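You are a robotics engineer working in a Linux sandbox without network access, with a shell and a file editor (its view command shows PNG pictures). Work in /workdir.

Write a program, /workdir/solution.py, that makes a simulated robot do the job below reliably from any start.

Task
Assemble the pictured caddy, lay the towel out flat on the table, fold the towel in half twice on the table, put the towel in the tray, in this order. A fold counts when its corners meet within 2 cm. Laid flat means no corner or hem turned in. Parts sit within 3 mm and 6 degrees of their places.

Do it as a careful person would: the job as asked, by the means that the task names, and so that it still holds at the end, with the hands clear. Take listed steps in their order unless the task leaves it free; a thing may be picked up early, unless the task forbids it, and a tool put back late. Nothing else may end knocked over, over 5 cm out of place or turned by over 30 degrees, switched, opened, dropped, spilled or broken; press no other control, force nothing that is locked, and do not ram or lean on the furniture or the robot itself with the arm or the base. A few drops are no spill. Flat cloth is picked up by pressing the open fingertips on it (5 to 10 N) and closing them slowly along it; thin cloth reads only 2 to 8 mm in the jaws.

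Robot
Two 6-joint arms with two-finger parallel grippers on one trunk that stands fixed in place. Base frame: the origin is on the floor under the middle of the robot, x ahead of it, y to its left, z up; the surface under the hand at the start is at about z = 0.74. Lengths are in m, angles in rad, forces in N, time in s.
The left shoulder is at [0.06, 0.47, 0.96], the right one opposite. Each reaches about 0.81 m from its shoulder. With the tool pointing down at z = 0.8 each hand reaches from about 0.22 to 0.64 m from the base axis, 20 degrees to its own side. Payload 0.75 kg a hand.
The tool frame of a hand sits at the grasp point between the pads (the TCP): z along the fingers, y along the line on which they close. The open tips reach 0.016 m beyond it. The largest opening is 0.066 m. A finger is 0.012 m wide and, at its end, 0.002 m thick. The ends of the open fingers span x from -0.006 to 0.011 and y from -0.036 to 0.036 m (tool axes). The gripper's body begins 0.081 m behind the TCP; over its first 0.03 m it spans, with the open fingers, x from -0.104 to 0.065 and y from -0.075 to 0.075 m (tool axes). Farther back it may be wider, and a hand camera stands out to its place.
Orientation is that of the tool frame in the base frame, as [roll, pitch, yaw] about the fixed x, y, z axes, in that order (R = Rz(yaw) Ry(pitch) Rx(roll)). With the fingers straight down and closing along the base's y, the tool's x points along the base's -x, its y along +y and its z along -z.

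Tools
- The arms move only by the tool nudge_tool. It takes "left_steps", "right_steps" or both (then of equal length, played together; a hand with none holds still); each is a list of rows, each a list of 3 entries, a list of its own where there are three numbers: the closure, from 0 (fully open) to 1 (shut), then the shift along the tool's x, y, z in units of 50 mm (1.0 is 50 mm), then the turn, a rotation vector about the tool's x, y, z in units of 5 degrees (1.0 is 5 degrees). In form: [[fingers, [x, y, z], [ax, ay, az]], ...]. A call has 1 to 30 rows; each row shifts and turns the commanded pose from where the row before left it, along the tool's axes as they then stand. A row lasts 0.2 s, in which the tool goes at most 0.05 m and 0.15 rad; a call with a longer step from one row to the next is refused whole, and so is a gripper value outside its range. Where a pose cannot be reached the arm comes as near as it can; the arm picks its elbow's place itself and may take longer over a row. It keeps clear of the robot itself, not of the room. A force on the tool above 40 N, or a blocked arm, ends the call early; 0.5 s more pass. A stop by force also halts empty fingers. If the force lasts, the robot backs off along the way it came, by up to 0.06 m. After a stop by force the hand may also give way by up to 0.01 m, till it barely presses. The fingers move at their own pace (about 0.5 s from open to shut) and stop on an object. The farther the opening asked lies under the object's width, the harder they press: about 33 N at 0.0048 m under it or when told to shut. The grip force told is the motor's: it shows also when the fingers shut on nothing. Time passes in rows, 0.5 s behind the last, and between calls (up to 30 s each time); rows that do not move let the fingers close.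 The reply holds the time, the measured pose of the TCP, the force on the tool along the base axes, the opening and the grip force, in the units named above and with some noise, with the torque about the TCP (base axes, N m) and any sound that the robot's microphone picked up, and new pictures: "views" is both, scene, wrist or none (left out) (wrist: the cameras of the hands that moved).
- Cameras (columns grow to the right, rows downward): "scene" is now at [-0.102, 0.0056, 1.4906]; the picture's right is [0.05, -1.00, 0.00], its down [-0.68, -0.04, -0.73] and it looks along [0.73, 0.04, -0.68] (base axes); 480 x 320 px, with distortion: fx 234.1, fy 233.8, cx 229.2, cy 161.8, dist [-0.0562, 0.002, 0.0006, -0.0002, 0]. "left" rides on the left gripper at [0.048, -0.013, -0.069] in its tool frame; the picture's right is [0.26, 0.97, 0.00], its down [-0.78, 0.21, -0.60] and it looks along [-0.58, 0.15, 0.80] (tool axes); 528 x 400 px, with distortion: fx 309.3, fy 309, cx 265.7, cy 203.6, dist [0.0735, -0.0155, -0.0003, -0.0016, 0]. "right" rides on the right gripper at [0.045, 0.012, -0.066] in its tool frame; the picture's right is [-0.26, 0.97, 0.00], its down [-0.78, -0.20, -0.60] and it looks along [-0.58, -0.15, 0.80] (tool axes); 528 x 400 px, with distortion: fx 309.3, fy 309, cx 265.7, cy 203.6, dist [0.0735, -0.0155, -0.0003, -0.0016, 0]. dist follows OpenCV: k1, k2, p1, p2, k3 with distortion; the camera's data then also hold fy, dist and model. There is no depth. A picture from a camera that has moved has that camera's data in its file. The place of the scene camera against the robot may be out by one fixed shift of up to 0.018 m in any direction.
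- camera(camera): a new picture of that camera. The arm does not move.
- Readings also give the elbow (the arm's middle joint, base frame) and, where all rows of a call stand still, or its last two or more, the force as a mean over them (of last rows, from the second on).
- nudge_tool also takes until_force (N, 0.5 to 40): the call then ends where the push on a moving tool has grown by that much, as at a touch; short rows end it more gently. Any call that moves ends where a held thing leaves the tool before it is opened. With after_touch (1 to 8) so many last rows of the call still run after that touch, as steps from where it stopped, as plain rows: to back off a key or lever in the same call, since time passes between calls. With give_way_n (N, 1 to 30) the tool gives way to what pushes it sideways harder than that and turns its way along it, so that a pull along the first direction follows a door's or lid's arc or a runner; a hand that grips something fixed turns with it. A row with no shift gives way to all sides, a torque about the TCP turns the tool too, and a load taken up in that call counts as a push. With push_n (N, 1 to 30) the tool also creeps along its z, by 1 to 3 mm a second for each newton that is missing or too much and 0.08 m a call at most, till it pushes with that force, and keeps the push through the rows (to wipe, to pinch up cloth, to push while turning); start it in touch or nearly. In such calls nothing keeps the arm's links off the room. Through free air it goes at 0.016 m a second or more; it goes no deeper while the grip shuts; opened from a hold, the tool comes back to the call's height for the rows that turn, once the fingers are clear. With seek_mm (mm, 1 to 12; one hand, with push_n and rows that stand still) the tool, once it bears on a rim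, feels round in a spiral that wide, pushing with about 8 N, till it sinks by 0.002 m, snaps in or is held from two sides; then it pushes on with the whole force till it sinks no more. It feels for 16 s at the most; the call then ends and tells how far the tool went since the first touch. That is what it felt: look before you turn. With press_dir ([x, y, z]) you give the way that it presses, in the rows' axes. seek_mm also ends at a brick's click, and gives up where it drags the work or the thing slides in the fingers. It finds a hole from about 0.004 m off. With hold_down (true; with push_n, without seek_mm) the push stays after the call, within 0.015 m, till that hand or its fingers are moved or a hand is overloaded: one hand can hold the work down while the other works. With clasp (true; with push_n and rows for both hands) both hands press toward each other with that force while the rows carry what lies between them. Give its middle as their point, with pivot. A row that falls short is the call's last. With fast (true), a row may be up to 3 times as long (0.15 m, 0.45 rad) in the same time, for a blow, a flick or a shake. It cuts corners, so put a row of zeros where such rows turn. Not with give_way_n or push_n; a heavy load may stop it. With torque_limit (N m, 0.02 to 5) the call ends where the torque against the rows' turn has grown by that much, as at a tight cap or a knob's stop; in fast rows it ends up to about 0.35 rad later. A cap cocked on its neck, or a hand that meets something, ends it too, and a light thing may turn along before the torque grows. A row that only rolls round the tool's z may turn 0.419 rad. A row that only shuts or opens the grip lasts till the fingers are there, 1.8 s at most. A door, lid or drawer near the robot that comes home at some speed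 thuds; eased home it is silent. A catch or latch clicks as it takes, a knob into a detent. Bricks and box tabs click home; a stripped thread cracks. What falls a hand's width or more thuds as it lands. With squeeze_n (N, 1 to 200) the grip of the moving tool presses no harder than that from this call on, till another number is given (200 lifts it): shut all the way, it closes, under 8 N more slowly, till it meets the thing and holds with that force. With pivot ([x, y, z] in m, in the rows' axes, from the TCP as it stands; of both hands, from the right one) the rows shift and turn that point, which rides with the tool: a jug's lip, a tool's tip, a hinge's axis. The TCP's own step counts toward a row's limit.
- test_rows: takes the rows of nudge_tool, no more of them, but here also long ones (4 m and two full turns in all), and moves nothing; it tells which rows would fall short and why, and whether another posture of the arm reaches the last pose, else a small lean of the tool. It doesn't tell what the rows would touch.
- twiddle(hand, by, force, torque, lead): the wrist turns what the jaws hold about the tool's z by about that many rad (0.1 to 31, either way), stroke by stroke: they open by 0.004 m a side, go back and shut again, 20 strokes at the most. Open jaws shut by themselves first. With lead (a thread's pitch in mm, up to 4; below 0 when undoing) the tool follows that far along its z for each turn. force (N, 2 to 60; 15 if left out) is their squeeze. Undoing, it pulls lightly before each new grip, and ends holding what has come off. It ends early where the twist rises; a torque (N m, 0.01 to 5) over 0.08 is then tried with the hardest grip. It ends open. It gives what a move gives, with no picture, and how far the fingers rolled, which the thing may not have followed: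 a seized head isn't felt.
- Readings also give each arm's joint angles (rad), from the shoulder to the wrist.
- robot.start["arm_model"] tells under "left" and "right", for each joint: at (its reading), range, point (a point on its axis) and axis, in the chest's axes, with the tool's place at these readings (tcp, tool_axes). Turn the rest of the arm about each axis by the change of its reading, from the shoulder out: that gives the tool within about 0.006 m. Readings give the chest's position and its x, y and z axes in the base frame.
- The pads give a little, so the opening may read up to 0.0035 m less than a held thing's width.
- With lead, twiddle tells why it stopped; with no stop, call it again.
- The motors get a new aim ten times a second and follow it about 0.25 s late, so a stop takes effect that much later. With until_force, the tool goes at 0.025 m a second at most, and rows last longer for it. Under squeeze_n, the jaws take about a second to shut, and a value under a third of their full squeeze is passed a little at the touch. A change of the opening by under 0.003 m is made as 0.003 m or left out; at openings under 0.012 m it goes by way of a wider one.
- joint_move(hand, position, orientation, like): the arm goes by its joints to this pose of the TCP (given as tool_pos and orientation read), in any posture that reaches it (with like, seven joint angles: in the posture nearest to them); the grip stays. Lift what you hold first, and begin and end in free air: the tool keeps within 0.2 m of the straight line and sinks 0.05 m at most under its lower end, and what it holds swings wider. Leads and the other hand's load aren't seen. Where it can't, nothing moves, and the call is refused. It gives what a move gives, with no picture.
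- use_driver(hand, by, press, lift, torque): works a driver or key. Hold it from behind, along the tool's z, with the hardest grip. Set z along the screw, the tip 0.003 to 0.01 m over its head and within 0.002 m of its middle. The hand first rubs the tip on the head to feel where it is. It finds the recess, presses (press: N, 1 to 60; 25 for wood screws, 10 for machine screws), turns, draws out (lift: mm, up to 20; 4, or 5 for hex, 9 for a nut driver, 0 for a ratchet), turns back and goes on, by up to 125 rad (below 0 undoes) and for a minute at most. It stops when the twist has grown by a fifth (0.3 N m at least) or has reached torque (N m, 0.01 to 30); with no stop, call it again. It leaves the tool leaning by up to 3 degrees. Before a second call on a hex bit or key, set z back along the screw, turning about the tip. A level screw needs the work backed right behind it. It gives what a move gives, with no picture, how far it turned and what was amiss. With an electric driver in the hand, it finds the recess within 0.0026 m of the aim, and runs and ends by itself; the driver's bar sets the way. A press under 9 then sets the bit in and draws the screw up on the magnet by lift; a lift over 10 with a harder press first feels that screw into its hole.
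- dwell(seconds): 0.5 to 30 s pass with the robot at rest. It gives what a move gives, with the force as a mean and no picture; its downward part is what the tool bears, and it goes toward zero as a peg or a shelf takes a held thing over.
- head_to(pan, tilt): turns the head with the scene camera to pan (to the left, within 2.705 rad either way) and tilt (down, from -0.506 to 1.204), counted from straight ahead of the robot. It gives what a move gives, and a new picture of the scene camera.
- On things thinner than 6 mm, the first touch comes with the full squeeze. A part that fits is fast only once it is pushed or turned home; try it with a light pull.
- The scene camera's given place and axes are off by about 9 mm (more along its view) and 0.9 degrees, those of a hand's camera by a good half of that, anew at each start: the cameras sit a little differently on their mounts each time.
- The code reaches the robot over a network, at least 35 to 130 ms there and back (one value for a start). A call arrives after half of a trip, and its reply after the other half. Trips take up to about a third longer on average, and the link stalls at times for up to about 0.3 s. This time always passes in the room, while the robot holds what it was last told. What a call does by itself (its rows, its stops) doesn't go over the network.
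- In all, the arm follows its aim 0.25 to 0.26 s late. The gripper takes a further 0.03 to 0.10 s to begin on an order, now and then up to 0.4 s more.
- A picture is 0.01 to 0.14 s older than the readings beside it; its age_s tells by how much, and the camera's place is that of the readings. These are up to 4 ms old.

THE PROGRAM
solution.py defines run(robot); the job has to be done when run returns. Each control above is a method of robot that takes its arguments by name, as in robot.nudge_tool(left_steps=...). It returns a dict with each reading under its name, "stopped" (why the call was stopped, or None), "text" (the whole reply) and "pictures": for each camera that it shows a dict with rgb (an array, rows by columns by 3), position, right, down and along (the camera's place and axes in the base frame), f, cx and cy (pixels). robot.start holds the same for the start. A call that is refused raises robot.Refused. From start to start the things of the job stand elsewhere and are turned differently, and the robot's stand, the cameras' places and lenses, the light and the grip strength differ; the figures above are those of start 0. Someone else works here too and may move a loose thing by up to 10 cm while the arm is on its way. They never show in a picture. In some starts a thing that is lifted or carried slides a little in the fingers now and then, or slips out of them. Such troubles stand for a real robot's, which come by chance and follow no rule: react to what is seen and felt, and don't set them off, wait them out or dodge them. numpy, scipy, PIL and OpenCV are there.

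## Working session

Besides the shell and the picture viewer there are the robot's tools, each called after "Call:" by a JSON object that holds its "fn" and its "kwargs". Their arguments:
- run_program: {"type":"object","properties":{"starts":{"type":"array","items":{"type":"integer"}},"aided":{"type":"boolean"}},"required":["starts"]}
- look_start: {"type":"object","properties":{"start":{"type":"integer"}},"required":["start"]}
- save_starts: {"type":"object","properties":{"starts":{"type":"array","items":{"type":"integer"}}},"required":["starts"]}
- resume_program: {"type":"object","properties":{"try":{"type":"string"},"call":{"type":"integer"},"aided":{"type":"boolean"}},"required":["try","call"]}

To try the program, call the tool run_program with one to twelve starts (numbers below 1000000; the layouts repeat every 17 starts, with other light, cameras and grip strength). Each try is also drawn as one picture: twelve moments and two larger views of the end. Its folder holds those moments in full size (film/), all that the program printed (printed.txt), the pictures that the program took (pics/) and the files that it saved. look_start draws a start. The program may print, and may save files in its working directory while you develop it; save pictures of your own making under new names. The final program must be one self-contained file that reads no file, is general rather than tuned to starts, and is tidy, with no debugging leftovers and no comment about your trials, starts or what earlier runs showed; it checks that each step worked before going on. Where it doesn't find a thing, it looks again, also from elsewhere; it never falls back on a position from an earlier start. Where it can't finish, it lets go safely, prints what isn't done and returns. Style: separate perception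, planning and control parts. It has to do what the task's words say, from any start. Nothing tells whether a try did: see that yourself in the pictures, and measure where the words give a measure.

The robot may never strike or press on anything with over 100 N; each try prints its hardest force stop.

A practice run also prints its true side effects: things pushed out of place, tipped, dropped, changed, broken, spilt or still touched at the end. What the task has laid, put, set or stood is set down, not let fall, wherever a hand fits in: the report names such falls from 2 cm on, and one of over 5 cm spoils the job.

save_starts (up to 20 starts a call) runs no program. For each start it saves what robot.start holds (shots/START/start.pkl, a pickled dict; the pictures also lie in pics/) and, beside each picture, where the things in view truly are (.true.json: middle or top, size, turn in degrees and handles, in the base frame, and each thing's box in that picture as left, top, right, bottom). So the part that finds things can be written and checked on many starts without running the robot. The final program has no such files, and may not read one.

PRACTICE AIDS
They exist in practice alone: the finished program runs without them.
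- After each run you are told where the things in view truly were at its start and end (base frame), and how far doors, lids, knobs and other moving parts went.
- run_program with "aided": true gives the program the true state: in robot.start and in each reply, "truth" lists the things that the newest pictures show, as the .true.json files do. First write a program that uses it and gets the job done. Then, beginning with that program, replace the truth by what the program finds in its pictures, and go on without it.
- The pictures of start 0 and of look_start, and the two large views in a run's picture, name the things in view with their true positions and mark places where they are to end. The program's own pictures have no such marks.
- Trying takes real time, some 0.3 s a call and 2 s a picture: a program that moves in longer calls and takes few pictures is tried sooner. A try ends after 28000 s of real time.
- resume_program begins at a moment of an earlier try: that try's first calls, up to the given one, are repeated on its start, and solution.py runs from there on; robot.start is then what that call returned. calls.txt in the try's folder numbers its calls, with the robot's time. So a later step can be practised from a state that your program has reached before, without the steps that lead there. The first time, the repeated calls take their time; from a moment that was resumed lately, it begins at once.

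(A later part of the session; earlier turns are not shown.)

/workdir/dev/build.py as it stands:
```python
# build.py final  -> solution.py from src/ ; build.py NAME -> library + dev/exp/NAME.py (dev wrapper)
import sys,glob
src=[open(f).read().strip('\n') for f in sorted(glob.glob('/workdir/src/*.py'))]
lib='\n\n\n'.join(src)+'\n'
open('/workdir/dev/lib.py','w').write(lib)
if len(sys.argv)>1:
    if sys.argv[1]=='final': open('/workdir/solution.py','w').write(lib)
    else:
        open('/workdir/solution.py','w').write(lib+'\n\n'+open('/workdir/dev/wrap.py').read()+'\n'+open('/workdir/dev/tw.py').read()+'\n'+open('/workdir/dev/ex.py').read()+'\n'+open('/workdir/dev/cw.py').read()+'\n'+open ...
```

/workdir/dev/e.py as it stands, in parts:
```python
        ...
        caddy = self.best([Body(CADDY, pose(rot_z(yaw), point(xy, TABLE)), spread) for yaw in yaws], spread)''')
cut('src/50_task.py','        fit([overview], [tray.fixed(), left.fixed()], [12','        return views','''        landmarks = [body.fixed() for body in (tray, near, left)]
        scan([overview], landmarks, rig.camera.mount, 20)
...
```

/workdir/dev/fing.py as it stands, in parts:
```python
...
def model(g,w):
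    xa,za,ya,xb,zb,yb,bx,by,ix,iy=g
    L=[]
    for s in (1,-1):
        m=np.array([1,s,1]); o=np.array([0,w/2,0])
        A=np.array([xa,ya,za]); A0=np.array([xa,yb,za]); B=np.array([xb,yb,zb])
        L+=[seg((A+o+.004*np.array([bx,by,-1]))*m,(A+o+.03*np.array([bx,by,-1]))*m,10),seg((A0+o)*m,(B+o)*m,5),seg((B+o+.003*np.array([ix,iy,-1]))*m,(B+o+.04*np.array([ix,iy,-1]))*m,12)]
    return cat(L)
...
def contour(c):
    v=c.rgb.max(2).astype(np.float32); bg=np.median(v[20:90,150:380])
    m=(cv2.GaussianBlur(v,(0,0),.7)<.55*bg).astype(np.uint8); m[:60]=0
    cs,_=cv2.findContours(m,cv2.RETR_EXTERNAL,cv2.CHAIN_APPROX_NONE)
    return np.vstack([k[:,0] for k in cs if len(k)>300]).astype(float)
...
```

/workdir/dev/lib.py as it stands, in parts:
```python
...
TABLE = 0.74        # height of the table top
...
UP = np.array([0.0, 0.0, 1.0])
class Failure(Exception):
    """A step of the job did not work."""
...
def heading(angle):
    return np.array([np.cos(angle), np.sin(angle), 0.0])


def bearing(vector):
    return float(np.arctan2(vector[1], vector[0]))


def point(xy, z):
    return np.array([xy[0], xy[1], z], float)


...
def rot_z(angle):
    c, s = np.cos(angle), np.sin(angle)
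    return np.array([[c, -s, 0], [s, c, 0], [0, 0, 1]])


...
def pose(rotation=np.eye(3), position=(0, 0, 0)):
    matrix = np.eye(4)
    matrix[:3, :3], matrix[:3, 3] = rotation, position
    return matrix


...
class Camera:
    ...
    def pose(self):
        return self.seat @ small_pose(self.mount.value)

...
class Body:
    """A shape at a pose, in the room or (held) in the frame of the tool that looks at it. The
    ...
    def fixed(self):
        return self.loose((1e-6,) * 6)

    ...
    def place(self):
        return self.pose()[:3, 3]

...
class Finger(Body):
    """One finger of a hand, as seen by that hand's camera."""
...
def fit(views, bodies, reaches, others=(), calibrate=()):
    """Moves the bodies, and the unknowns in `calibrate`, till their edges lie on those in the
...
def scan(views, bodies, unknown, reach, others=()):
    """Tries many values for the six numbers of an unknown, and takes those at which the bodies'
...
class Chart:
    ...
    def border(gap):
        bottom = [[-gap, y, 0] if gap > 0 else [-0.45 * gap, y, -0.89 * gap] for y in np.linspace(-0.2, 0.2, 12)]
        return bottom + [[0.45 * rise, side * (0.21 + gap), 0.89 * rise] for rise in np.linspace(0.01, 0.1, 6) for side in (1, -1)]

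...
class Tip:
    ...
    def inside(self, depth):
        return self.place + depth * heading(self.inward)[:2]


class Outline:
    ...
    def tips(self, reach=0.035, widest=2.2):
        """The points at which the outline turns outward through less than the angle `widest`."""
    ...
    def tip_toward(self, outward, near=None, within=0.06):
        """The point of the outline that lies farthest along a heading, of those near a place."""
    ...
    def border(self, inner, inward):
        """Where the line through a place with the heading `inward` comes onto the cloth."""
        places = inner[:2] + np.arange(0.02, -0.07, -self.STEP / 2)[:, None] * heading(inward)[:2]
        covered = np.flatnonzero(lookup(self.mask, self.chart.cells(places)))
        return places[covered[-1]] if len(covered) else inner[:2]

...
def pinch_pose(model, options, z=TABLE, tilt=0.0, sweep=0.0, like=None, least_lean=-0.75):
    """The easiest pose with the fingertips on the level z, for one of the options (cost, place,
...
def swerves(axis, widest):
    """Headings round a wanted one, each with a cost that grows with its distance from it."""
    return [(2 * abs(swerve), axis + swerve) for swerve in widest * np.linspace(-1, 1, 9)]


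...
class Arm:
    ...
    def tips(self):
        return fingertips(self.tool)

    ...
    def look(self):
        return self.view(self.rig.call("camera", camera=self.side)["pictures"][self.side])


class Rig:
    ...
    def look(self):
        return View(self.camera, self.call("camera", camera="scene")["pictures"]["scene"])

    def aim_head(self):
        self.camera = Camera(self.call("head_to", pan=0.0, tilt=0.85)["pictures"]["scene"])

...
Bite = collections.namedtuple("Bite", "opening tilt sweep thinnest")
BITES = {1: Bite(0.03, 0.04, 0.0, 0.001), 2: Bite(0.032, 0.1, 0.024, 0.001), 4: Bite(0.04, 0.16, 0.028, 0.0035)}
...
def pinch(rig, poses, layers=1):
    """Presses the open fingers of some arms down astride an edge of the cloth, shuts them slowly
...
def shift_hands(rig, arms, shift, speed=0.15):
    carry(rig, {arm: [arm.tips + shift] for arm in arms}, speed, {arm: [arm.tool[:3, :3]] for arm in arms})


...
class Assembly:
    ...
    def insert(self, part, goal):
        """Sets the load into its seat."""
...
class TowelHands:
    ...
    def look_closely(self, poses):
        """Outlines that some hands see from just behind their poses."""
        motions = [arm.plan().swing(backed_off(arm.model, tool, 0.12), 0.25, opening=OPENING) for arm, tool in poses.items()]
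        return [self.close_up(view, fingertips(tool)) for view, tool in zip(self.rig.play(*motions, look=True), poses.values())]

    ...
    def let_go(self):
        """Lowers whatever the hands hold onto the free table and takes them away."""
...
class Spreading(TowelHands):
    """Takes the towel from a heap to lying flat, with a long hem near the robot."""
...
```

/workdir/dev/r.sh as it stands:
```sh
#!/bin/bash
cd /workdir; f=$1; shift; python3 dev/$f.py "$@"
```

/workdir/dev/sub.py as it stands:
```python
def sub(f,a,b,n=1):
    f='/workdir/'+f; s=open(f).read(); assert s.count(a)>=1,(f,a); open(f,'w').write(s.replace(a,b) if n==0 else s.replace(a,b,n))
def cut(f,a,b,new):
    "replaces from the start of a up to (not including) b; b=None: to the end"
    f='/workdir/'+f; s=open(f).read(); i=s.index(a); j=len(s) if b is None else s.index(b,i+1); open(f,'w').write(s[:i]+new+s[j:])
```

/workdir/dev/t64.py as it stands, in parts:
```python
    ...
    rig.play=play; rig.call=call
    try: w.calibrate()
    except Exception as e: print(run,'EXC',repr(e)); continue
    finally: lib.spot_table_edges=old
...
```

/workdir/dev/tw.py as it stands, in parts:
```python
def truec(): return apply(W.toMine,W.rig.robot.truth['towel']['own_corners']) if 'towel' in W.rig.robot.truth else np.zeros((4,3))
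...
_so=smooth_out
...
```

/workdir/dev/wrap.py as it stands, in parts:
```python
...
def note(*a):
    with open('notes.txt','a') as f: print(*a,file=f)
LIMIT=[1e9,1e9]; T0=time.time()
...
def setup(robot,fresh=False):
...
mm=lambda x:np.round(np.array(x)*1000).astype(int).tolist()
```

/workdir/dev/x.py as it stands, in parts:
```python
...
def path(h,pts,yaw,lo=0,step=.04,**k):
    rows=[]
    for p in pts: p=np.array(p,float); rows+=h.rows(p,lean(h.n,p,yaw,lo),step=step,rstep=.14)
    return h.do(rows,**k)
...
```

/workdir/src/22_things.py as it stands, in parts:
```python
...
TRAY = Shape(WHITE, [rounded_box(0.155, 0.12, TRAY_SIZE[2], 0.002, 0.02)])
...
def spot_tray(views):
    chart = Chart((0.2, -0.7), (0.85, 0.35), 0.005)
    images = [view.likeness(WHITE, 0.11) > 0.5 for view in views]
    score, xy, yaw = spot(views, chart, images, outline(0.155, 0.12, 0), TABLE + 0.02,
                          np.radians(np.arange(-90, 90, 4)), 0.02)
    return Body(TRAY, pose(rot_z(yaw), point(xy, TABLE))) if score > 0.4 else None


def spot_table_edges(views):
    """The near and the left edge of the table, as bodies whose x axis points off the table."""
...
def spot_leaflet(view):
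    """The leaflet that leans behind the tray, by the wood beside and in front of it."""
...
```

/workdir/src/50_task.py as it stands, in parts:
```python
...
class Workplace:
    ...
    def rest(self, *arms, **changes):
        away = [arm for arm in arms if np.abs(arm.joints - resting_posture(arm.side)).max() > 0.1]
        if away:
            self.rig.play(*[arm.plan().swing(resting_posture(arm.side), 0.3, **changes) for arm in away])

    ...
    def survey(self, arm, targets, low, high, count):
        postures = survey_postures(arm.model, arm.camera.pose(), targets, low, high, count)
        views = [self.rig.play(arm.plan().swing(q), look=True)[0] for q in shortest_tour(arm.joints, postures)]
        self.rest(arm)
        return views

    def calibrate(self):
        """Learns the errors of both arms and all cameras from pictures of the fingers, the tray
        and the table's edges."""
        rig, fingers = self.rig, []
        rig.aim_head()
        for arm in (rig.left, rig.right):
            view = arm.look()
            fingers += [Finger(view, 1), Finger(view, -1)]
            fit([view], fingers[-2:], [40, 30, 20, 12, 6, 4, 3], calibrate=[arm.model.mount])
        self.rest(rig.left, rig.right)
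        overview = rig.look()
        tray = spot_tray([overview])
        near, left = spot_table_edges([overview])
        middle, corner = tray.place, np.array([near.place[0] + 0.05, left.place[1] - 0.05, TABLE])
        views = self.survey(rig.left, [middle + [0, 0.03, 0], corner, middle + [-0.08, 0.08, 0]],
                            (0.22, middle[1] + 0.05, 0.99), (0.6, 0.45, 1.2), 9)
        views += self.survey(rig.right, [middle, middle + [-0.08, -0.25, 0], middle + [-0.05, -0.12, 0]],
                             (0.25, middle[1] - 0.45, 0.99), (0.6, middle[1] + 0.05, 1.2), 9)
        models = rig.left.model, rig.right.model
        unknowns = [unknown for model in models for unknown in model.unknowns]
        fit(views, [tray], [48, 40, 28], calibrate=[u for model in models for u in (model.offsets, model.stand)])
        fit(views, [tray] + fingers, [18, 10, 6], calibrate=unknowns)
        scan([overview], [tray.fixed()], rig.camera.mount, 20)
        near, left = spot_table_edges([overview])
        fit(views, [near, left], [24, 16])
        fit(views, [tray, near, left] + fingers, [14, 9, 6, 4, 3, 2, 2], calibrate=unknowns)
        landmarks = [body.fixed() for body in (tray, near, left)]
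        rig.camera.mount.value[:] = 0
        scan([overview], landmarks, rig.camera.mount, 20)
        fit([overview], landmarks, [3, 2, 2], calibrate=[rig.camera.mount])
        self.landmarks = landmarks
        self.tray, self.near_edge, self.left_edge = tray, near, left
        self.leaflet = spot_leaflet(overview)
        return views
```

```bash
cd /workdir && python3 - <<'E'
import sys; sys.path.insert(0,'dev')
from sub import *
cut('src/50_task.py','    def calibrate(self):',None,'''    def calibrate(self):
        """Learns the errors of both arms and all cameras, and where the fixed things stand."""
        self.rig.aim_head()
        for count in (9, 11, 13):
            with contextlib.suppress(Failure):
                return self.try_calibration(count)
        raise Failure("the tray and the table's edges were not found")

    def try_calibration(self, count):
        """Fits the fingers, the tray and the table's edges to so many views of each hand."""
        rig, fingers = self.rig, []
        models = rig.left.model, rig.right.model
        unknowns = [unknown for model in models for unknown in model.unknowns]
        for unknown in unknowns + [rig.camera.mount]:
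            unknown.value[:] = 0
        for arm in (rig.left, rig.right):
            view = arm.look()
            fingers += [Finger(view, 1), Finger(view, -1)]
            fit([view], fingers[-2:], [40, 30, 20, 12, 6, 4, 3], calibrate=[arm.model.mount])
        self.rest(rig.left, rig.right)
        overview = rig.look()
        self.tray = tray = spot_tray([overview])
        near, left = spot_table_edges([overview])
        middle, corner = tray.place, np.array([near.place[0] + 0.05, left.place[1] - 0.05, TABLE])
        views = self.survey(rig.left, [middle + [0, 0.03, 0], corner, middle + [-0.08, 0.08, 0]],
                            (0.22, middle[1] + 0.05, 0.99), (0.6, 0.45, 1.2), count)
        views += self.survey(rig.right, [middle, middle + [-0.08, -0.25, 0], middle + [-0.05, -0.12, 0]],
                             (0.25, middle[1] - 0.45, 0.99), (0.6, middle[1] + 0.05, 1.2), count)
        fit(views, [tray], [48, 40, 28], calibrate=[u for model in models for u in (model.offsets, model.stand)])
        fit(views, [tray] + fingers, [18, 10, 6], calibrate=unknowns)
        fit(views, [near, left], [36, 24, 16])
        fit(views, [tray, near, left] + fingers, [14, 9, 6, 4, 3, 2, 2], calibrate=unknowns)
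        landmarks = [body.fixed() for body in (tray, near, left)]
        scan([overview], landmarks, rig.camera.mount, 20)
        fit([overview], landmarks, [3, 2, 2], calibrate=[rig.camera.mount])
        self.landmarks = landmarks
        if min(body.support for body in (tray, near, left)) < 0.65 or min(body.support for body in landmarks) < 0.45:
            raise Failure("the views do not agree")
        self.near_edge, self.left_edge, self.leaflet = near, left, spot_leaflet(overview)
''')
sub('src/22_things.py','''    return Body(TRAY, pose(rot_z(yaw), point(xy, TABLE))) if score > 0.4 else None''','''    if score < 0.4:
        raise Failure("the tray is not in view")
    return Body(TRAY, pose(rot_z(yaw), point(xy, TABLE)))''')
sub('dev/t64.py','try: w.calibrate()','try: rig.aim_head(); w.try_calibration(9)')
sub('dev/t64.py',"print(run,'EXC',repr(e)); continue","print(run,'EXC',repr(e),[round(b.support,2) for b in getattr(w,'landmarks',[])]); continue")
E
python3 dev/build.py; grep -n "spot_tray" src/*.py; (dev/r.sh t64 048_start17 048_start24 048_start25 048_start27 048_start28 037  > /tmp/a.txt & dev/r.sh t64 033 > /tmp/b.txt; wait); cat /tmp/a.txt /tmp/b.txt | cut -c1-150
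```

```text
src/22_things.py:111:def spot_tray(views):
src/50_task.py:64:        self.tray = tray = spot_tray([overview])
048_start17 [0.232 0.46 ] -> [0.244 0.897] off [-0.005 -0.004] [-0.3 -0.3] [0.93 0.96 0.88 0.65 0.92 0.76] [492, 151] True
048_start24 [0.276 0.48 ] -> [0.292 0.898] off [-0.001 -0.005] [-0.4 -0.6] [0.93 0.96 0.89 0.76 0.75 0.73] [665, 208] True
048_start25 [0.232 0.556] -> [0.246 0.893] off [0.003 0.005] [ 0.  -0.2] [0.93 0.8  0.88 0.74 0.93 0.73] [559, 297] True
048_start27 [0.292 0.544] -> [0.294 0.897] off [-0.001 -0.001] [-0.3 -0.5] [0.88 0.99 0.87 0.63 0.92 0.73] [470, 229] True
048_start28 [0.236 0.476] -> [0.246 0.897] off [ 0.011 -0.   ] [0.2 0.2] [0.88 0.9  0.88 0.71 0.91 0.74] [562, 284] True
037_start0 [0.232 0.488] -> [0.245 0.894] off [-0.006 -0.003] [-0.1 -0.3] [0.92 0.94 0.91 0.65 0.92 0.74] [464, 264] True
037_start10 [0.284 0.536] -> [0.294 0.896] off [-0.001 -0.   ] [-0.3 -0.4] [0.91 0.9  0.88 0.67 0.93 0.76] [515, 229] True
037_start11 [0.244 0.48 ] -> [0.247 0.897] off [ 0.01  -0.001] [ 0.2 -0.1] [0.91 0.98 0.91 0.75 0.92 0.74] [477, 304] True
037_start15 [0.24  0.388] -> [0.247 0.898] off [-0.002  0.   ] [0.3 0.4] [0.94 0.92 0.83 0.69 0.92 0.74] [458, 113] True
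037_start2 [0.224 0.496] -> [0.248 0.896] off [-0.002  0.   ] [0.2 0.2] [0.95 0.91 0.89 0.66 0.92 0.74] [619, 233] True
037_start3 [0.228 0.616] -> [0.249 0.892] off [0.002 0.006] [ 0.4 -0. ] [0.92 0.95 0.92 0.67 0.93 0.77] [591, 251] True
037_start7 [0.288 0.496] -> [0.295 0.894] off [-0.003 -0.003] [-0.1  0. ] [0.97 0.86 0.87 0.66 0.93 0.74] [677, 271] True
037_start9 [0.236 0.592] -> [0.246 0.893] off [0.001 0.003] [ 0.2 -0. ] [0.92 0.97 0.84 0.72 0.92 0.76] [550, 301] True
033_start0 [0.232 0.488] -> [0.245 0.899] off [-0.005 -0.004] [-0.1 -0.6] [0.86 0.97 0.92 0.65 0.92 0.74] [483, 284] True
033_start11 [0.244 0.476] -> [0.247 0.897] off [ 0.01 -0.  ] [ 0.2 -0.1] [0.91 0.96 0.91 0.75 0.92 0.74] [477, 304] True
033_start12 [0.244 0.628] -> [0.244 0.897] off [-0.004  0.001] [-0.3 -0.8] [0.91 0.98 0.92 0.69 0.93 0.75] [639, 231] True
033_start13 [0.244 0.504] -> [0.243 0.9  ] off [-0.004 -0.002] [-0.4 -0.5] [0.92 0.97 0.92 0.71 0.93 0.75] [616, 160] True
033_start14 [0.268 0.564] -> [0.297 0.894] off [-0.003  0.005] [0.2 0.2] [0.92 0.96 0.92 0.65 0.93 0.76] [553, 193] True
033_start16 [0.284 0.448] -> [0.295 0.896] off [-0.002 -0.002] [-0.1 -0.1] [0.88 0.94 0.92 0.74 0.93 0.72] [772, 138] True
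033_start2 [0.224 0.496] -> [0.248 0.895] off [-0.003  0.   ] [0.2 0.1] [0.97 0.95 0.89 0.66 0.92 0.74] [626, 232] True
033_start3 [0.228 0.616] -> [0.249 0.893] off [0.002 0.006] [0.4 0.1] [0.9  0.98 0.92 0.69 0.93 0.77] [595, 252] True
033_start4 [0.228 0.588] -> [0.245 0.894] off [-0.001 -0.   ] [-0.  0.] [0.98 0.96 0.91 0.66 0.93 0.75] [571, 229] True
033_start6 [0.236 0.512] -> [0.245 0.897] off [-0.003 -0.002] [-0.1 -0.6] [0.93 0.99 0.91 0.66 0.92 0.75] [500, 263] True
033_start7 [0.288 0.496] -> [0.295 0.895] off [-0.002 -0.003] [-0.1  0.1] [0.97 0.96 0.86 0.67 0.93 0.74] [638, 324] True
033_start9 [0.24  0.592] -> [0.246 0.894] off [0.001 0.003] [ 0.2 -0.1] [0.92 0.98 0.88 0.69 0.92 0.76] [552, 298] True
```

```bash
cd /workdir && cat >> dev/t64.py <<'E'
    if os.environ.get('SAVE'):
        key='/workdir/dev/cache/h%s.pkl'%run.split('start')[1]; Rz=rot_z(w.near_edge.yaw-np.pi); w.toMine=pose(Rz,w.tray.place-Rz@point(tr['centre'],TABLE))
        pickle.dump(([u.value for u in rig.left.model.unknowns+rig.right.model.unknowns+[rig.camera.mount]],[b.pose() for b in (w.tray,w.near_edge,w.left_edge)],w.toMine,rig.camera.seat,rig.camera.wood),open(key,'wb')); pickle.dump(w.leaflet.pose(),open(key+'l','wb'))
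E
SAVE=1 dev/r.sh t64 048_start25 048_start28 037_start0 037_start10 | cut -c1-100
cat > dev/exp/p3.py <<'E'
@guarded
def run(robot):
    LIMIT[1]=420
    rig,w=setup(robot); S=Spreading(w); L=S.left; VAR={'A':(.03,-.006,.03),'B':(.03,.005,0),'C':(.022,.005,0)}
    for trial in range(6):
        name='BCABCBCBC'[(trial+w.number)%9] ; op,off,tilt=VAR[name]; BITES[1]=Bite(op,tilt,0,.001)
        o=S.survey(); c=truec(); k=3; mid=o.contour.mean(0)
        tip=o.tip_toward(bearing(c[k,:2]-mid),c[k],.04)
        def grasp(o,tip):
            if trial%2==0: axis=tip.inward; inner=tip.inside(.024)
            else: axis=tip.inward+np.pi/2-tip.angle/2; inner=tip.place+.017*heading(axis)[:2]+.017*heading(axis-np.pi/2)[:2]
            return pinch_pose(L.model,[(cost,o.border(inner,way)+(off+op/2)*heading(way)[:2],way) for cost,way in swerves(axis,.3)],TABLE+.0005,tilt),axis
        try:
            o,=S.look_closely({L:grasp(o,tip)[0]}); tip=o.tip_toward(tip.inward+np.pi,tip.place,.05); T,axis=grasp(o,tip)
            pinch(rig,{L:T}); wd=L.width
            shift_hands(rig,[L],.02*UP-.012*heading(axis)); shift_hands(rig,[L],(TABLE+.005-L.tips[2])*UP); tips=L.tips
            _so(rig,[L],-heading(axis)); rig.look(); d=truec()[k]-point(tips,TABLE)
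            note('RESULT',name,trial%2,'z0',mm(c[k,2]-TABLE),'lean',round(np.degrees(np.arccos(min(1,-T[2,2])))),'w',wd,'after',mm([-d@heading(axis),d@heading(axis+np.pi/2),d[2]]))
        except Failure as f: note('RESULT',name,'fail',f); S.let_go()
E
python3 dev/build.py p3
```

```text
048_start25 [0.232 0.556] -> [0.246 0.893] off [0.003 0.005] [ 0.  -0.2] [0.93 0.8  0.88 0.74 0.93 0
048_start28 [0.236 0.476] -> [0.246 0.897] off [ 0.011 -0.   ] [0.2 0.2] [0.88 0.9  0.88 0.71 0.91 0
037_start0 [0.232 0.488] -> [0.245 0.894] off [-0.006 -0.003] [-0.1 -0.3] [0.92 0.94 0.91 0.65 0.92 
037_start10 [0.284 0.536] -> [0.294 0.896] off [-0.001 -0.   ] [-0.3 -0.4] [0.91 0.9  0.88 0.67 0.93
```

Call:
{"fn": "run_program", "kwargs": {"starts": [17,18,19,20,21,23,24,26,28], "aided": true}}

```text
start 17: the program ran to its end; ended at 100 s after 52 calls; force stops 0; side effects: tea towel is still touched; picture: runs/049_start17/film.png
truly, at the start (base frame, m): sink caddy middle [0.32, -0.446, 0.751], turned -92.0 degrees; soap grid middle [0.445, -0.432, 0.758], turned -84.0 degrees; brush cup middle [0.457, -0.567, 0.773], turned 96.0 degrees; olive soap middle [0.575, -0.41, 0.76], turned -93.0 degrees; pot brush middle [0.642, -0.639, 0.756], turned 52.0 degrees; towel middle [0.507, 0.237, 0.761], its own corners [[0.552, 0.225, 0.741], [0.433, 0.115, 0.752], [0.53, 0.194, 0.797], [0.531, 0.417, 0.741]], 25% lying open; table top [0.645, -0.41, 0.74], turned 90.0 degrees; towel tray top [0.474, -0.195, 0.744], turned -96.0 degrees; tray middle [0.474, -0.195, 0.754], turned -96.0 degrees; yellow soap board middle [0.496, -0.47, 0.744], turned -84.0 degrees
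truly, at the end (base frame, m): sink caddy middle [0.32, -0.446, 0.751], turned -92.0 degrees; soap grid middle [0.445, -0.432, 0.758], turned -84.0 degrees; brush cup middle [0.457, -0.567, 0.773], turned 96.0 degrees; olive soap middle [0.575, -0.41, 0.76], turned -93.0 degrees; pot brush middle [0.642, -0.639, 0.756], turned 52.0 degrees; towel middle [0.503, 0.259, 0.76], its own corners [[0.552, 0.226, 0.741], [0.434, 0.113, 0.752], [0.541, 0.231, 0.756], [0.544, 0.494, 0.74]], 29% lying open; table top [0.645, -0.41, 0.74], turned 90.0 degrees; towel tray top [0.474, -0.195, 0.744], turned -96.0 degrees
EXC RuntimeError('time limit')

start 18: the program ran to its end; ended at 119 s after 68 calls; force stops 0; side effects: tea towel is still touched; picture: runs/049_start18/film.png
truly, at the start (base frame, m): sink caddy middle [0.382, -0.482, 0.751], turned 73.0 degrees; soap grid middle [0.548, -0.432, 0.758], turned -6.0 degrees; brush cup middle [0.506, -0.5, 0.773], turned -93.0 degrees; olive soap middle [0.642, -0.377, 0.76], turned 99.0 degrees; pot brush middle [0.578, -0.516, 0.79], turned 177.0 degrees; towel middle [0.515, 0.301, 0.762], its own corners [[0.542, 0.238, 0.745], [0.424, 0.237, 0.741], [0.56, 0.283, 0.781], [0.676, 0.394, 0.741]], 25% lying open; table top [0.695, -0.36, 0.74], turned 90.0 degrees; towel tray top [0.542, -0.145, 0.744], turned -77.0 degrees; tray middle [0.542, -0.145, 0.754], turned -77.0 degrees
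truly, at the end (base frame, m): sink caddy middle [0.382, -0.482, 0.751], turned 73.0 degrees; soap grid middle [0.548, -0.432, 0.758], turned -6.0 degrees; brush cup middle [0.506, -0.5, 0.773], turned -93.0 degrees; olive soap middle [0.642, -0.377, 0.76], turned 99.0 degrees; pot brush middle [0.578, -0.516, 0.79], turned 177.0 degrees; towel middle [0.524, 0.308, 0.761], its own corners [[0.541, 0.238, 0.748], [0.424, 0.237, 0.741], [0.567, 0.29, 0.777], [0.709, 0.435, 0.741]], 29% lying open; table top [0.695, -0.36, 0.74], turned 90.0 degrees; towel tray top [0.542, -0.145, 0.744], turned -77.0 degrees
EXC RuntimeError('time limit')

start 19: the program ran to its end; ended at 99 s after 56 calls; force stops 0; side effects: tea towel is still touched; picture: runs/049_start19/film.png
truly, at the start (base frame, m): sink caddy middle [0.326, -0.555, 0.751], turned 109.0 degrees; soap grid middle [0.404, -0.396, 0.754], turned 16.0 degrees; brush cup middle [0.578, -0.541, 0.773], turned -121.0 degrees; olive soap middle [0.581, -0.392, 0.76], turned -74.0 degrees; pot brush middle [0.642, -0.472, 0.776], turned -90.0 degrees; towel middle [0.514, 0.254, 0.763], its own corners [[0.561, 0.185, 0.749], [0.472, 0.135, 0.742], [0.566, 0.244, 0.769], [0.57, 0.442, 0.741]], 24% lying open; table top [0.645, -0.41, 0.74], turned 90.0 degrees; towel tray top [0.425, -0.188, 0.744], turned -90.0 degrees; tray middle [0.425, -0.188, 0.754], turned -90.0 degrees; yellow soap board middle [0.505, -0.465, 0.744], turned -90.0 degrees; caddy leaflet middle [0.794, -0.309, 0.873], turned -102.0 degrees
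truly, at the end (base frame, m): sink caddy middle [0.326, -0.555, 0.751], turned 109.0 degrees; soap grid middle [0.404, -0.396, 0.754], turned 16.0 degrees; brush cup middle [0.578, -0.541, 0.773], turned -121.0 degrees; olive soap middle [0.581, -0.392, 0.76], turned -74.0 degrees; pot brush middle [0.642, -0.472, 0.776], turned -90.0 degrees; towel middle [0.514, 0.261, 0.762], its own corners [[0.561, 0.185, 0.749], [0.472, 0.135, 0.742], [0.567, 0.258, 0.765], [0.593, 0.472, 0.746]], 28% lying open; table top [0.645, -0.41, 0.74], turned 90.0 degrees; towel tray top [0.425, -0.188, 0.744], turned -90.0 degrees
EXC RuntimeError('time limit')

start 20: the program ran to its end; ended at 86 s after 44 calls; force stops 0; side effects: tea towel is still touched; picture: runs/049_start20/film.png
truly, at the start (base frame, m): sink caddy middle [0.319, -0.424, 0.751], turned -62.0 degrees; soap grid middle [0.44, -0.306, 0.758], turned 89.0 degrees; brush cup middle [0.454, -0.474, 0.77], turned -71.0 degrees; olive soap middle [0.566, -0.333, 0.76], turned -179.0 degrees; pot brush middle [0.552, -0.405, 0.79], turned 113.0 degrees; towel middle [0.513, 0.357, 0.765], its own corners [[0.578, 0.318, 0.742], [0.455, 0.25, 0.769], [0.497, 0.309, 0.809], [0.583, 0.545, 0.741]], 24% lying open; table top [0.645, -0.31, 0.74], turned 90.0 degrees; towel tray top [0.469, -0.088, 0.744], turned -106.0 degrees; tray middle [0.469, -0.088, 0.754], turned -106.0 degrees; yellow soap board middle [0.505, -0.365, 0.744], turned -90.0 degrees
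truly, at the end (base frame, m): sink caddy middle [0.319, -0.424, 0.751], turned -62.0 degrees; soap grid middle [0.44, -0.306, 0.758], turned 89.0 degrees; brush cup middle [0.454, -0.474, 0.77], turned -71.0 degrees; olive soap middle [0.566, -0.333, 0.76], turned -179.0 degrees; pot brush middle [0.552, -0.405, 0.79], turned 113.0 degrees; towel middle [0.526, 0.383, 0.761], its own corners [[0.579, 0.318, 0.741], [0.456, 0.245, 0.766], [0.528, 0.341, 0.786], [0.616, 0.606, 0.759]], 31% lying open; table top [0.645, -0.31, 0.74], turned 90.0 degrees; towel tray top [0.469, -0.088, 0.744], turned -106.0 degrees
EXC RuntimeError('time limit')

start 21: the program ran to its end; ended at 106 s after 57 calls; force stops 0; side effects: tea towel is still touched; picture: runs/049_start21/film.png
truly, at the start (base frame, m): sink caddy middle [0.333, -0.362, 0.751], turned 102.0 degrees; soap grid middle [0.458, -0.322, 0.758], turned -90.0 degrees; brush cup middle [0.45, -0.456, 0.773], turned -23.0 degrees; olive soap middle [0.586, -0.308, 0.76], turned -123.0 degrees; pot brush middle [0.528, -0.546, 0.756], turned -11.0 degrees; towel middle [0.501, 0.384, 0.759], its own corners [[0.552, 0.311, 0.741], [0.409, 0.309, 0.741], [0.432, 0.451, 0.741], [0.635, 0.516, 0.741]], 30% lying open; table top [0.645, -0.31, 0.74], turned 90.0 degrees; towel tray top [0.431, -0.082, 0.744], turned -83.0 degrees; tray middle [0.431, -0.082, 0.754], turned -83.0 degrees; yellow soap board middle [0.505, -0.365, 0.744], turned -90.0 degrees; caddy leaflet middle [0.753, -0.188, 0.873], turned -85.0 degrees
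truly, at the end (base frame, m): sink caddy middle [0.333, -0.362, 0.751], turned 102.0 degrees; soap grid middle [0.458, -0.322, 0.758], turned -90.0 degrees; brush cup middle [0.45, -0.456, 0.773], turned -23.0 degrees; olive soap middle [0.586, -0.308, 0.76], turned -123.0 degrees; pot brush middle [0.528, -0.546, 0.756], turned -11.0 degrees; towel middle [0.506, 0.388, 0.758], its own corners [[0.552, 0.311, 0.741], [0.409, 0.309, 0.741], [0.417, 0.436, 0.741], [0.662, 0.537, 0.745]], 36% lying open; table top [0.645, -0.31, 0.74], turned 90.0 degrees; towel tray top [0.431, -0.082, 0.744], turned -83.0 degrees; hood leaflet middle [0.853, 0.83, 0.553], turned -90.0 degrees
EXC RuntimeError('time limit')

start 23: the program ran to its end; ended at 128 s after 72 calls; force stops 0; side effects: tea towel is still touched; picture: runs/049_start23/film.png
truly, at the start (base frame, m): sink caddy middle [0.317, -0.466, 0.751], turned -81.0 degrees; soap grid middle [0.451, -0.403, 0.758], turned 10.0 degrees; brush cup middle [0.429, -0.564, 0.773], turned -163.0 degrees; olive soap middle [0.596, -0.431, 0.76], turned -149.0 degrees; pot brush middle [0.595, -0.518, 0.79], turned -54.0 degrees; towel middle [0.482, 0.268, 0.76], its own corners [[0.519, 0.209, 0.76], [0.406, 0.174, 0.741], [0.479, 0.34, 0.772], [0.621, 0.394, 0.741]], 26% lying open; table top [0.645, -0.41, 0.74], turned 90.0 degrees; towel tray top [0.472, -0.21, 0.744], turned -91.0 degrees; yellow soap board middle [0.513, -0.478, 0.744], turned -92.0 degrees; tray middle [0.472, -0.21, 0.754], turned -91.0 degrees; caddy leaflet middle [0.818, -0.29, 0.873], turned -87.0 degrees
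truly, at the end (base frame, m): sink caddy middle [0.317, -0.466, 0.751], turned -81.0 degrees; soap grid middle [0.451, -0.403, 0.758], turned 10.0 degrees; brush cup middle [0.429, -0.564, 0.773], turned -163.0 degrees; olive soap middle [0.596, -0.431, 0.76], turned -149.0 degrees; pot brush middle [0.595, -0.518, 0.79], turned -54.0 degrees; towel middle [0.489, 0.269, 0.76], its own corners [[0.518, 0.209, 0.76], [0.406, 0.174, 0.741], [0.486, 0.344, 0.77], [0.656, 0.409, 0.745]], 30% lying open; table top [0.645, -0.41, 0.74], turned 90.0 degrees; towel tray top [0.472, -0.21, 0.744], turned -91.0 degrees
EXC RuntimeError('time limit')

start 24: the program ran to its end; ended at 105 s after 50 calls; force stops 0; side effects: none; picture: runs/049_start24/film.png
truly, at the start (base frame, m): sink caddy middle [0.379, -0.559, 0.751], turned -87.0 degrees; soap grid middle [0.501, -0.402, 0.758], turned -77.0 degrees; brush cup middle [0.481, -0.574, 0.77], turned -91.0 degrees; olive soap middle [0.652, -0.455, 0.759], turned -107.0 degrees; pot brush middle [0.503, -0.492, 0.79], turned -51.0 degrees; towel middle [0.525, 0.265, 0.759], its own corners [[0.573, 0.225, 0.742], [0.458, 0.17, 0.741], [0.546, 0.24, 0.786], [0.646, 0.442, 0.741]], 28% lying open; table top [0.695, -0.41, 0.74], turned 90.0 degrees; towel tray top [0.518, -0.202, 0.744], turned -93.0 degrees; tray middle [0.518, -0.202, 0.754], turned -93.0 degrees; yellow soap board middle [0.555, -0.465, 0.744], turned -90.0 degrees
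truly, at the end (base frame, m): sink caddy middle [0.379, -0.559, 0.751], turned -87.0 degrees; soap grid middle [0.501, -0.402, 0.758], turned -77.0 degrees; brush cup middle [0.481, -0.574, 0.77], turned -91.0 degrees; olive soap middle [0.652, -0.455, 0.759], turned -107.0 degrees; pot brush middle [0.503, -0.492, 0.79], turned -51.0 degrees; towel middle [0.538, 0.278, 0.757], its own corners [[0.572, 0.234, 0.741], [0.459, 0.169, 0.741], [0.551, 0.25, 0.783], [0.683, 0.483, 0.741]], 33% lying open; table top [0.695, -0.41, 0.74], turned 90.0 degrees; towel tray top [0.518, -0.202, 0.744], turned -93.0 degrees
EXC RuntimeError('time limit')

start 26: the program ran to its end; ended at 106 s after 59 calls; force stops 0; side effects: tea towel is still touched; picture: runs/049_start26/film.png
truly, at the start (base frame, m): sink caddy middle [0.329, -0.448, 0.751], turned -96.0 degrees; soap grid middle [0.435, -0.399, 0.758], turned -9.0 degrees; brush cup middle [0.477, -0.5, 0.773], turned -177.0 degrees; olive soap middle [0.592, -0.353, 0.76], turned 151.0 degrees; pot brush middle [0.684, -0.427, 0.756], turned 66.0 degrees; towel middle [0.465, 0.296, 0.76], its own corners [[0.483, 0.225, 0.741], [0.348, 0.272, 0.744], [0.39, 0.323, 0.762], [0.62, 0.427, 0.741]], 27% lying open; table top [0.645, -0.36, 0.74], turned 90.0 degrees; towel tray top [0.454, -0.139, 0.744], turned -78.0 degrees; tray middle [0.454, -0.139, 0.754], turned -78.0 degrees
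truly, at the end (base frame, m): sink caddy middle [0.329, -0.448, 0.751], turned -96.0 degrees; soap grid middle [0.435, -0.399, 0.758], turned -9.0 degrees; brush cup middle [0.477, -0.5, 0.773], turned -177.0 degrees; olive soap middle [0.592, -0.353, 0.76], turned 151.0 degrees; pot brush middle [0.684, -0.427, 0.756], turned 66.0 degrees; towel middle [0.471, 0.31, 0.757], its own corners [[0.489, 0.229, 0.742], [0.349, 0.272, 0.744], [0.388, 0.347, 0.741], [0.651, 0.447, 0.759]], 35% lying open; table top [0.645, -0.36, 0.74], turned 90.0 degrees; towel tray top [0.454, -0.139, 0.744], turned -78.0 degrees
EXC RuntimeError('time limit')

start 28: the program ran to its end; ended at 97 s after 52 calls; force stops 0; side effects: tea towel is still touched; picture: runs/049_start28/film.png
truly, at the start (base frame, m): sink caddy middle [0.33, -0.482, 0.751], turned -113.0 degrees; soap grid middle [0.493, -0.434, 0.758], turned 21.0 degrees; brush cup middle [0.445, -0.548, 0.773], turned 9.0 degrees; olive soap middle [0.601, -0.382, 0.759], turned -8.0 degrees; pot brush middle [0.686, -0.56, 0.756], turned -93.0 degrees; towel middle [0.452, 0.231, 0.76], its own corners [[0.522, 0.176, 0.754], [0.42, 0.11, 0.744], [0.375, 0.26, 0.76], [0.525, 0.378, 0.741]], 25% lying open; table top [0.645, -0.41, 0.74], turned 90.0 degrees; towel tray top [0.458, -0.19, 0.744], turned -88.0 degrees; yellow soap board middle [0.505, -0.465, 0.744], turned -90.0 degrees; tray middle [0.458, -0.19, 0.754], turned -88.0 degrees; caddy leaflet middle [0.805, -0.294, 0.873], turned -84.0 degrees
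truly, at the end (base frame, m): sink caddy middle [0.33, -0.482, 0.751], turned -113.0 degrees; soap grid middle [0.493, -0.434, 0.758], turned 21.0 degrees; brush cup middle [0.445, -0.548, 0.773], turned 9.0 degrees; olive soap middle [0.601, -0.382, 0.759], turned -8.0 degrees; pot brush middle [0.686, -0.56, 0.756], turned -93.0 degrees; towel middle [0.455, 0.249, 0.759], its own corners [[0.525, 0.184, 0.753], [0.421, 0.11, 0.744], [0.364, 0.263, 0.741], [0.544, 0.474, 0.746]], 32% lying open; table top [0.645, -0.41, 0.74], turned 90.0 degrees; towel tray top [0.458, -0.19, 0.744], turned -88.0 degrees
EXC RuntimeError('time limit')
```

```bash
cd /workdir; grep -H RESULT runs/049_*/notes.txt | sed -e 's/.*start\(..\).notes.txt:RESULT/\1/' | sort -k2,3 -s; grep -h -E 'Error|stop' runs/049_*/notes.txt | cut -c1-100 | sort | uniq -c | head
```

```text
20 A 0 z0 1 lean 2 w 0.0018 after [16, 2, 9]
19 A 1 z0 1 lean 2 w 0.0015 after [19, 21, 1]
28 A 1 z0 1 lean 2 w 0.0019 after [14, 65, 1]
18 A fail a place on the towel is out of reach
18 B 0 z0 1 lean 11 w 0.0022 after [33, 32, 1]
19 B 0 z0 1 lean 0 w 0.0022 after [24, 6, 1]
21 B 0 z0 1 lean 0 w 0.0018 after [34, -3, 1]
21 B 0 z0 1 lean 0 w 0.0021 after [27, -3, 1]
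23 B 0 z0 1 lean 0 w 0.002 after [23, -1, 1]
23 B 0 z0 1 lean 0 w 0.0022 after [23, -2, 1]
28 B 0 z0 1 lean 0 w 0.0022 after [35, 0, 1]
17 B 1 z0 1 lean 0 w 0.002 after [32, 30, 1]
18 B 1 z0 1 lean 20 w 0.0022 after [28, 20, 1]
20 B 1 z0 9 lean 0 w 0.0022 after [45, 18, 15]
24 B 1 z0 1 lean 9 w 0.0023 after [33, 5, 1]
26 B 1 z0 1 lean 0 w 0.0019 after [22, 24, 1]
17 C 0 z0 1 lean 0 w 0.0019 after [13, -2, 1]
17 C 0 z0 1 lean 0 w 0.0015 after [26, -25, 0]
19 C 0 z0 1 lean 0 w 0.0 after [10, 21, 1]
24 C 0 z0 1 lean 6 w 0.0017 after [17, -10, 1]
24 C 0 z0 1 lean 14 w 0.0007 after [8, -7, 1]
26 C 0 z0 1 lean 0 w 0.0016 after [26, 11, 1]
26 C 0 z0 1 lean 3 w 0.0 after [5, 8, 1]
28 C 0 z0 1 lean 0 w 0.0 after [13, 7, 1]
18 C 1 z0 1 lean 20 w 0.0 after [1, 12, 1]
21 C 1 z0 1 lean 0 w 0.0 after [5, 28, 1]
23 C 1 z0 1 lean 0 w 0.0 after [-10, 39, 1]
23 C 1 z0 1 lean 0 w 0.0 after [-8, 38, 1]
18 C fail a place on the towel is out of reach
      9     if r.get('t',0)>LIMIT[0] or time.time()-T0>LIMIT[1]: raise RuntimeError('time limit')
      3     if self.call("nudge_tool", **steps, **options)["stopped"]:
      1   stop # 23 stopped in row 2 (left hand): the held thing left the tool; the comman
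      1   stop # 24 stopped in row 3 (left hand): the held thing left the tool; the comman
      1   stop # 25 stopped in row 3 (left hand): the held thing left the tool; the comman
      1   stop # 27 stopped in row 5 (left hand): the held thing left the tool; the comman
      1   stop # 37 stopped in row 5 (left hand): the held thing left the tool; the comman
      1   stop # 42 stopped in row 5 (left hand): the held thing left the tool; the comman
      1   stop # 57 stopped in row 3 (left hand): the held thing left the tool; the comman
      1   stop # 9 stopped in row 3 (left hand): the held thing left the tool; the comman
```

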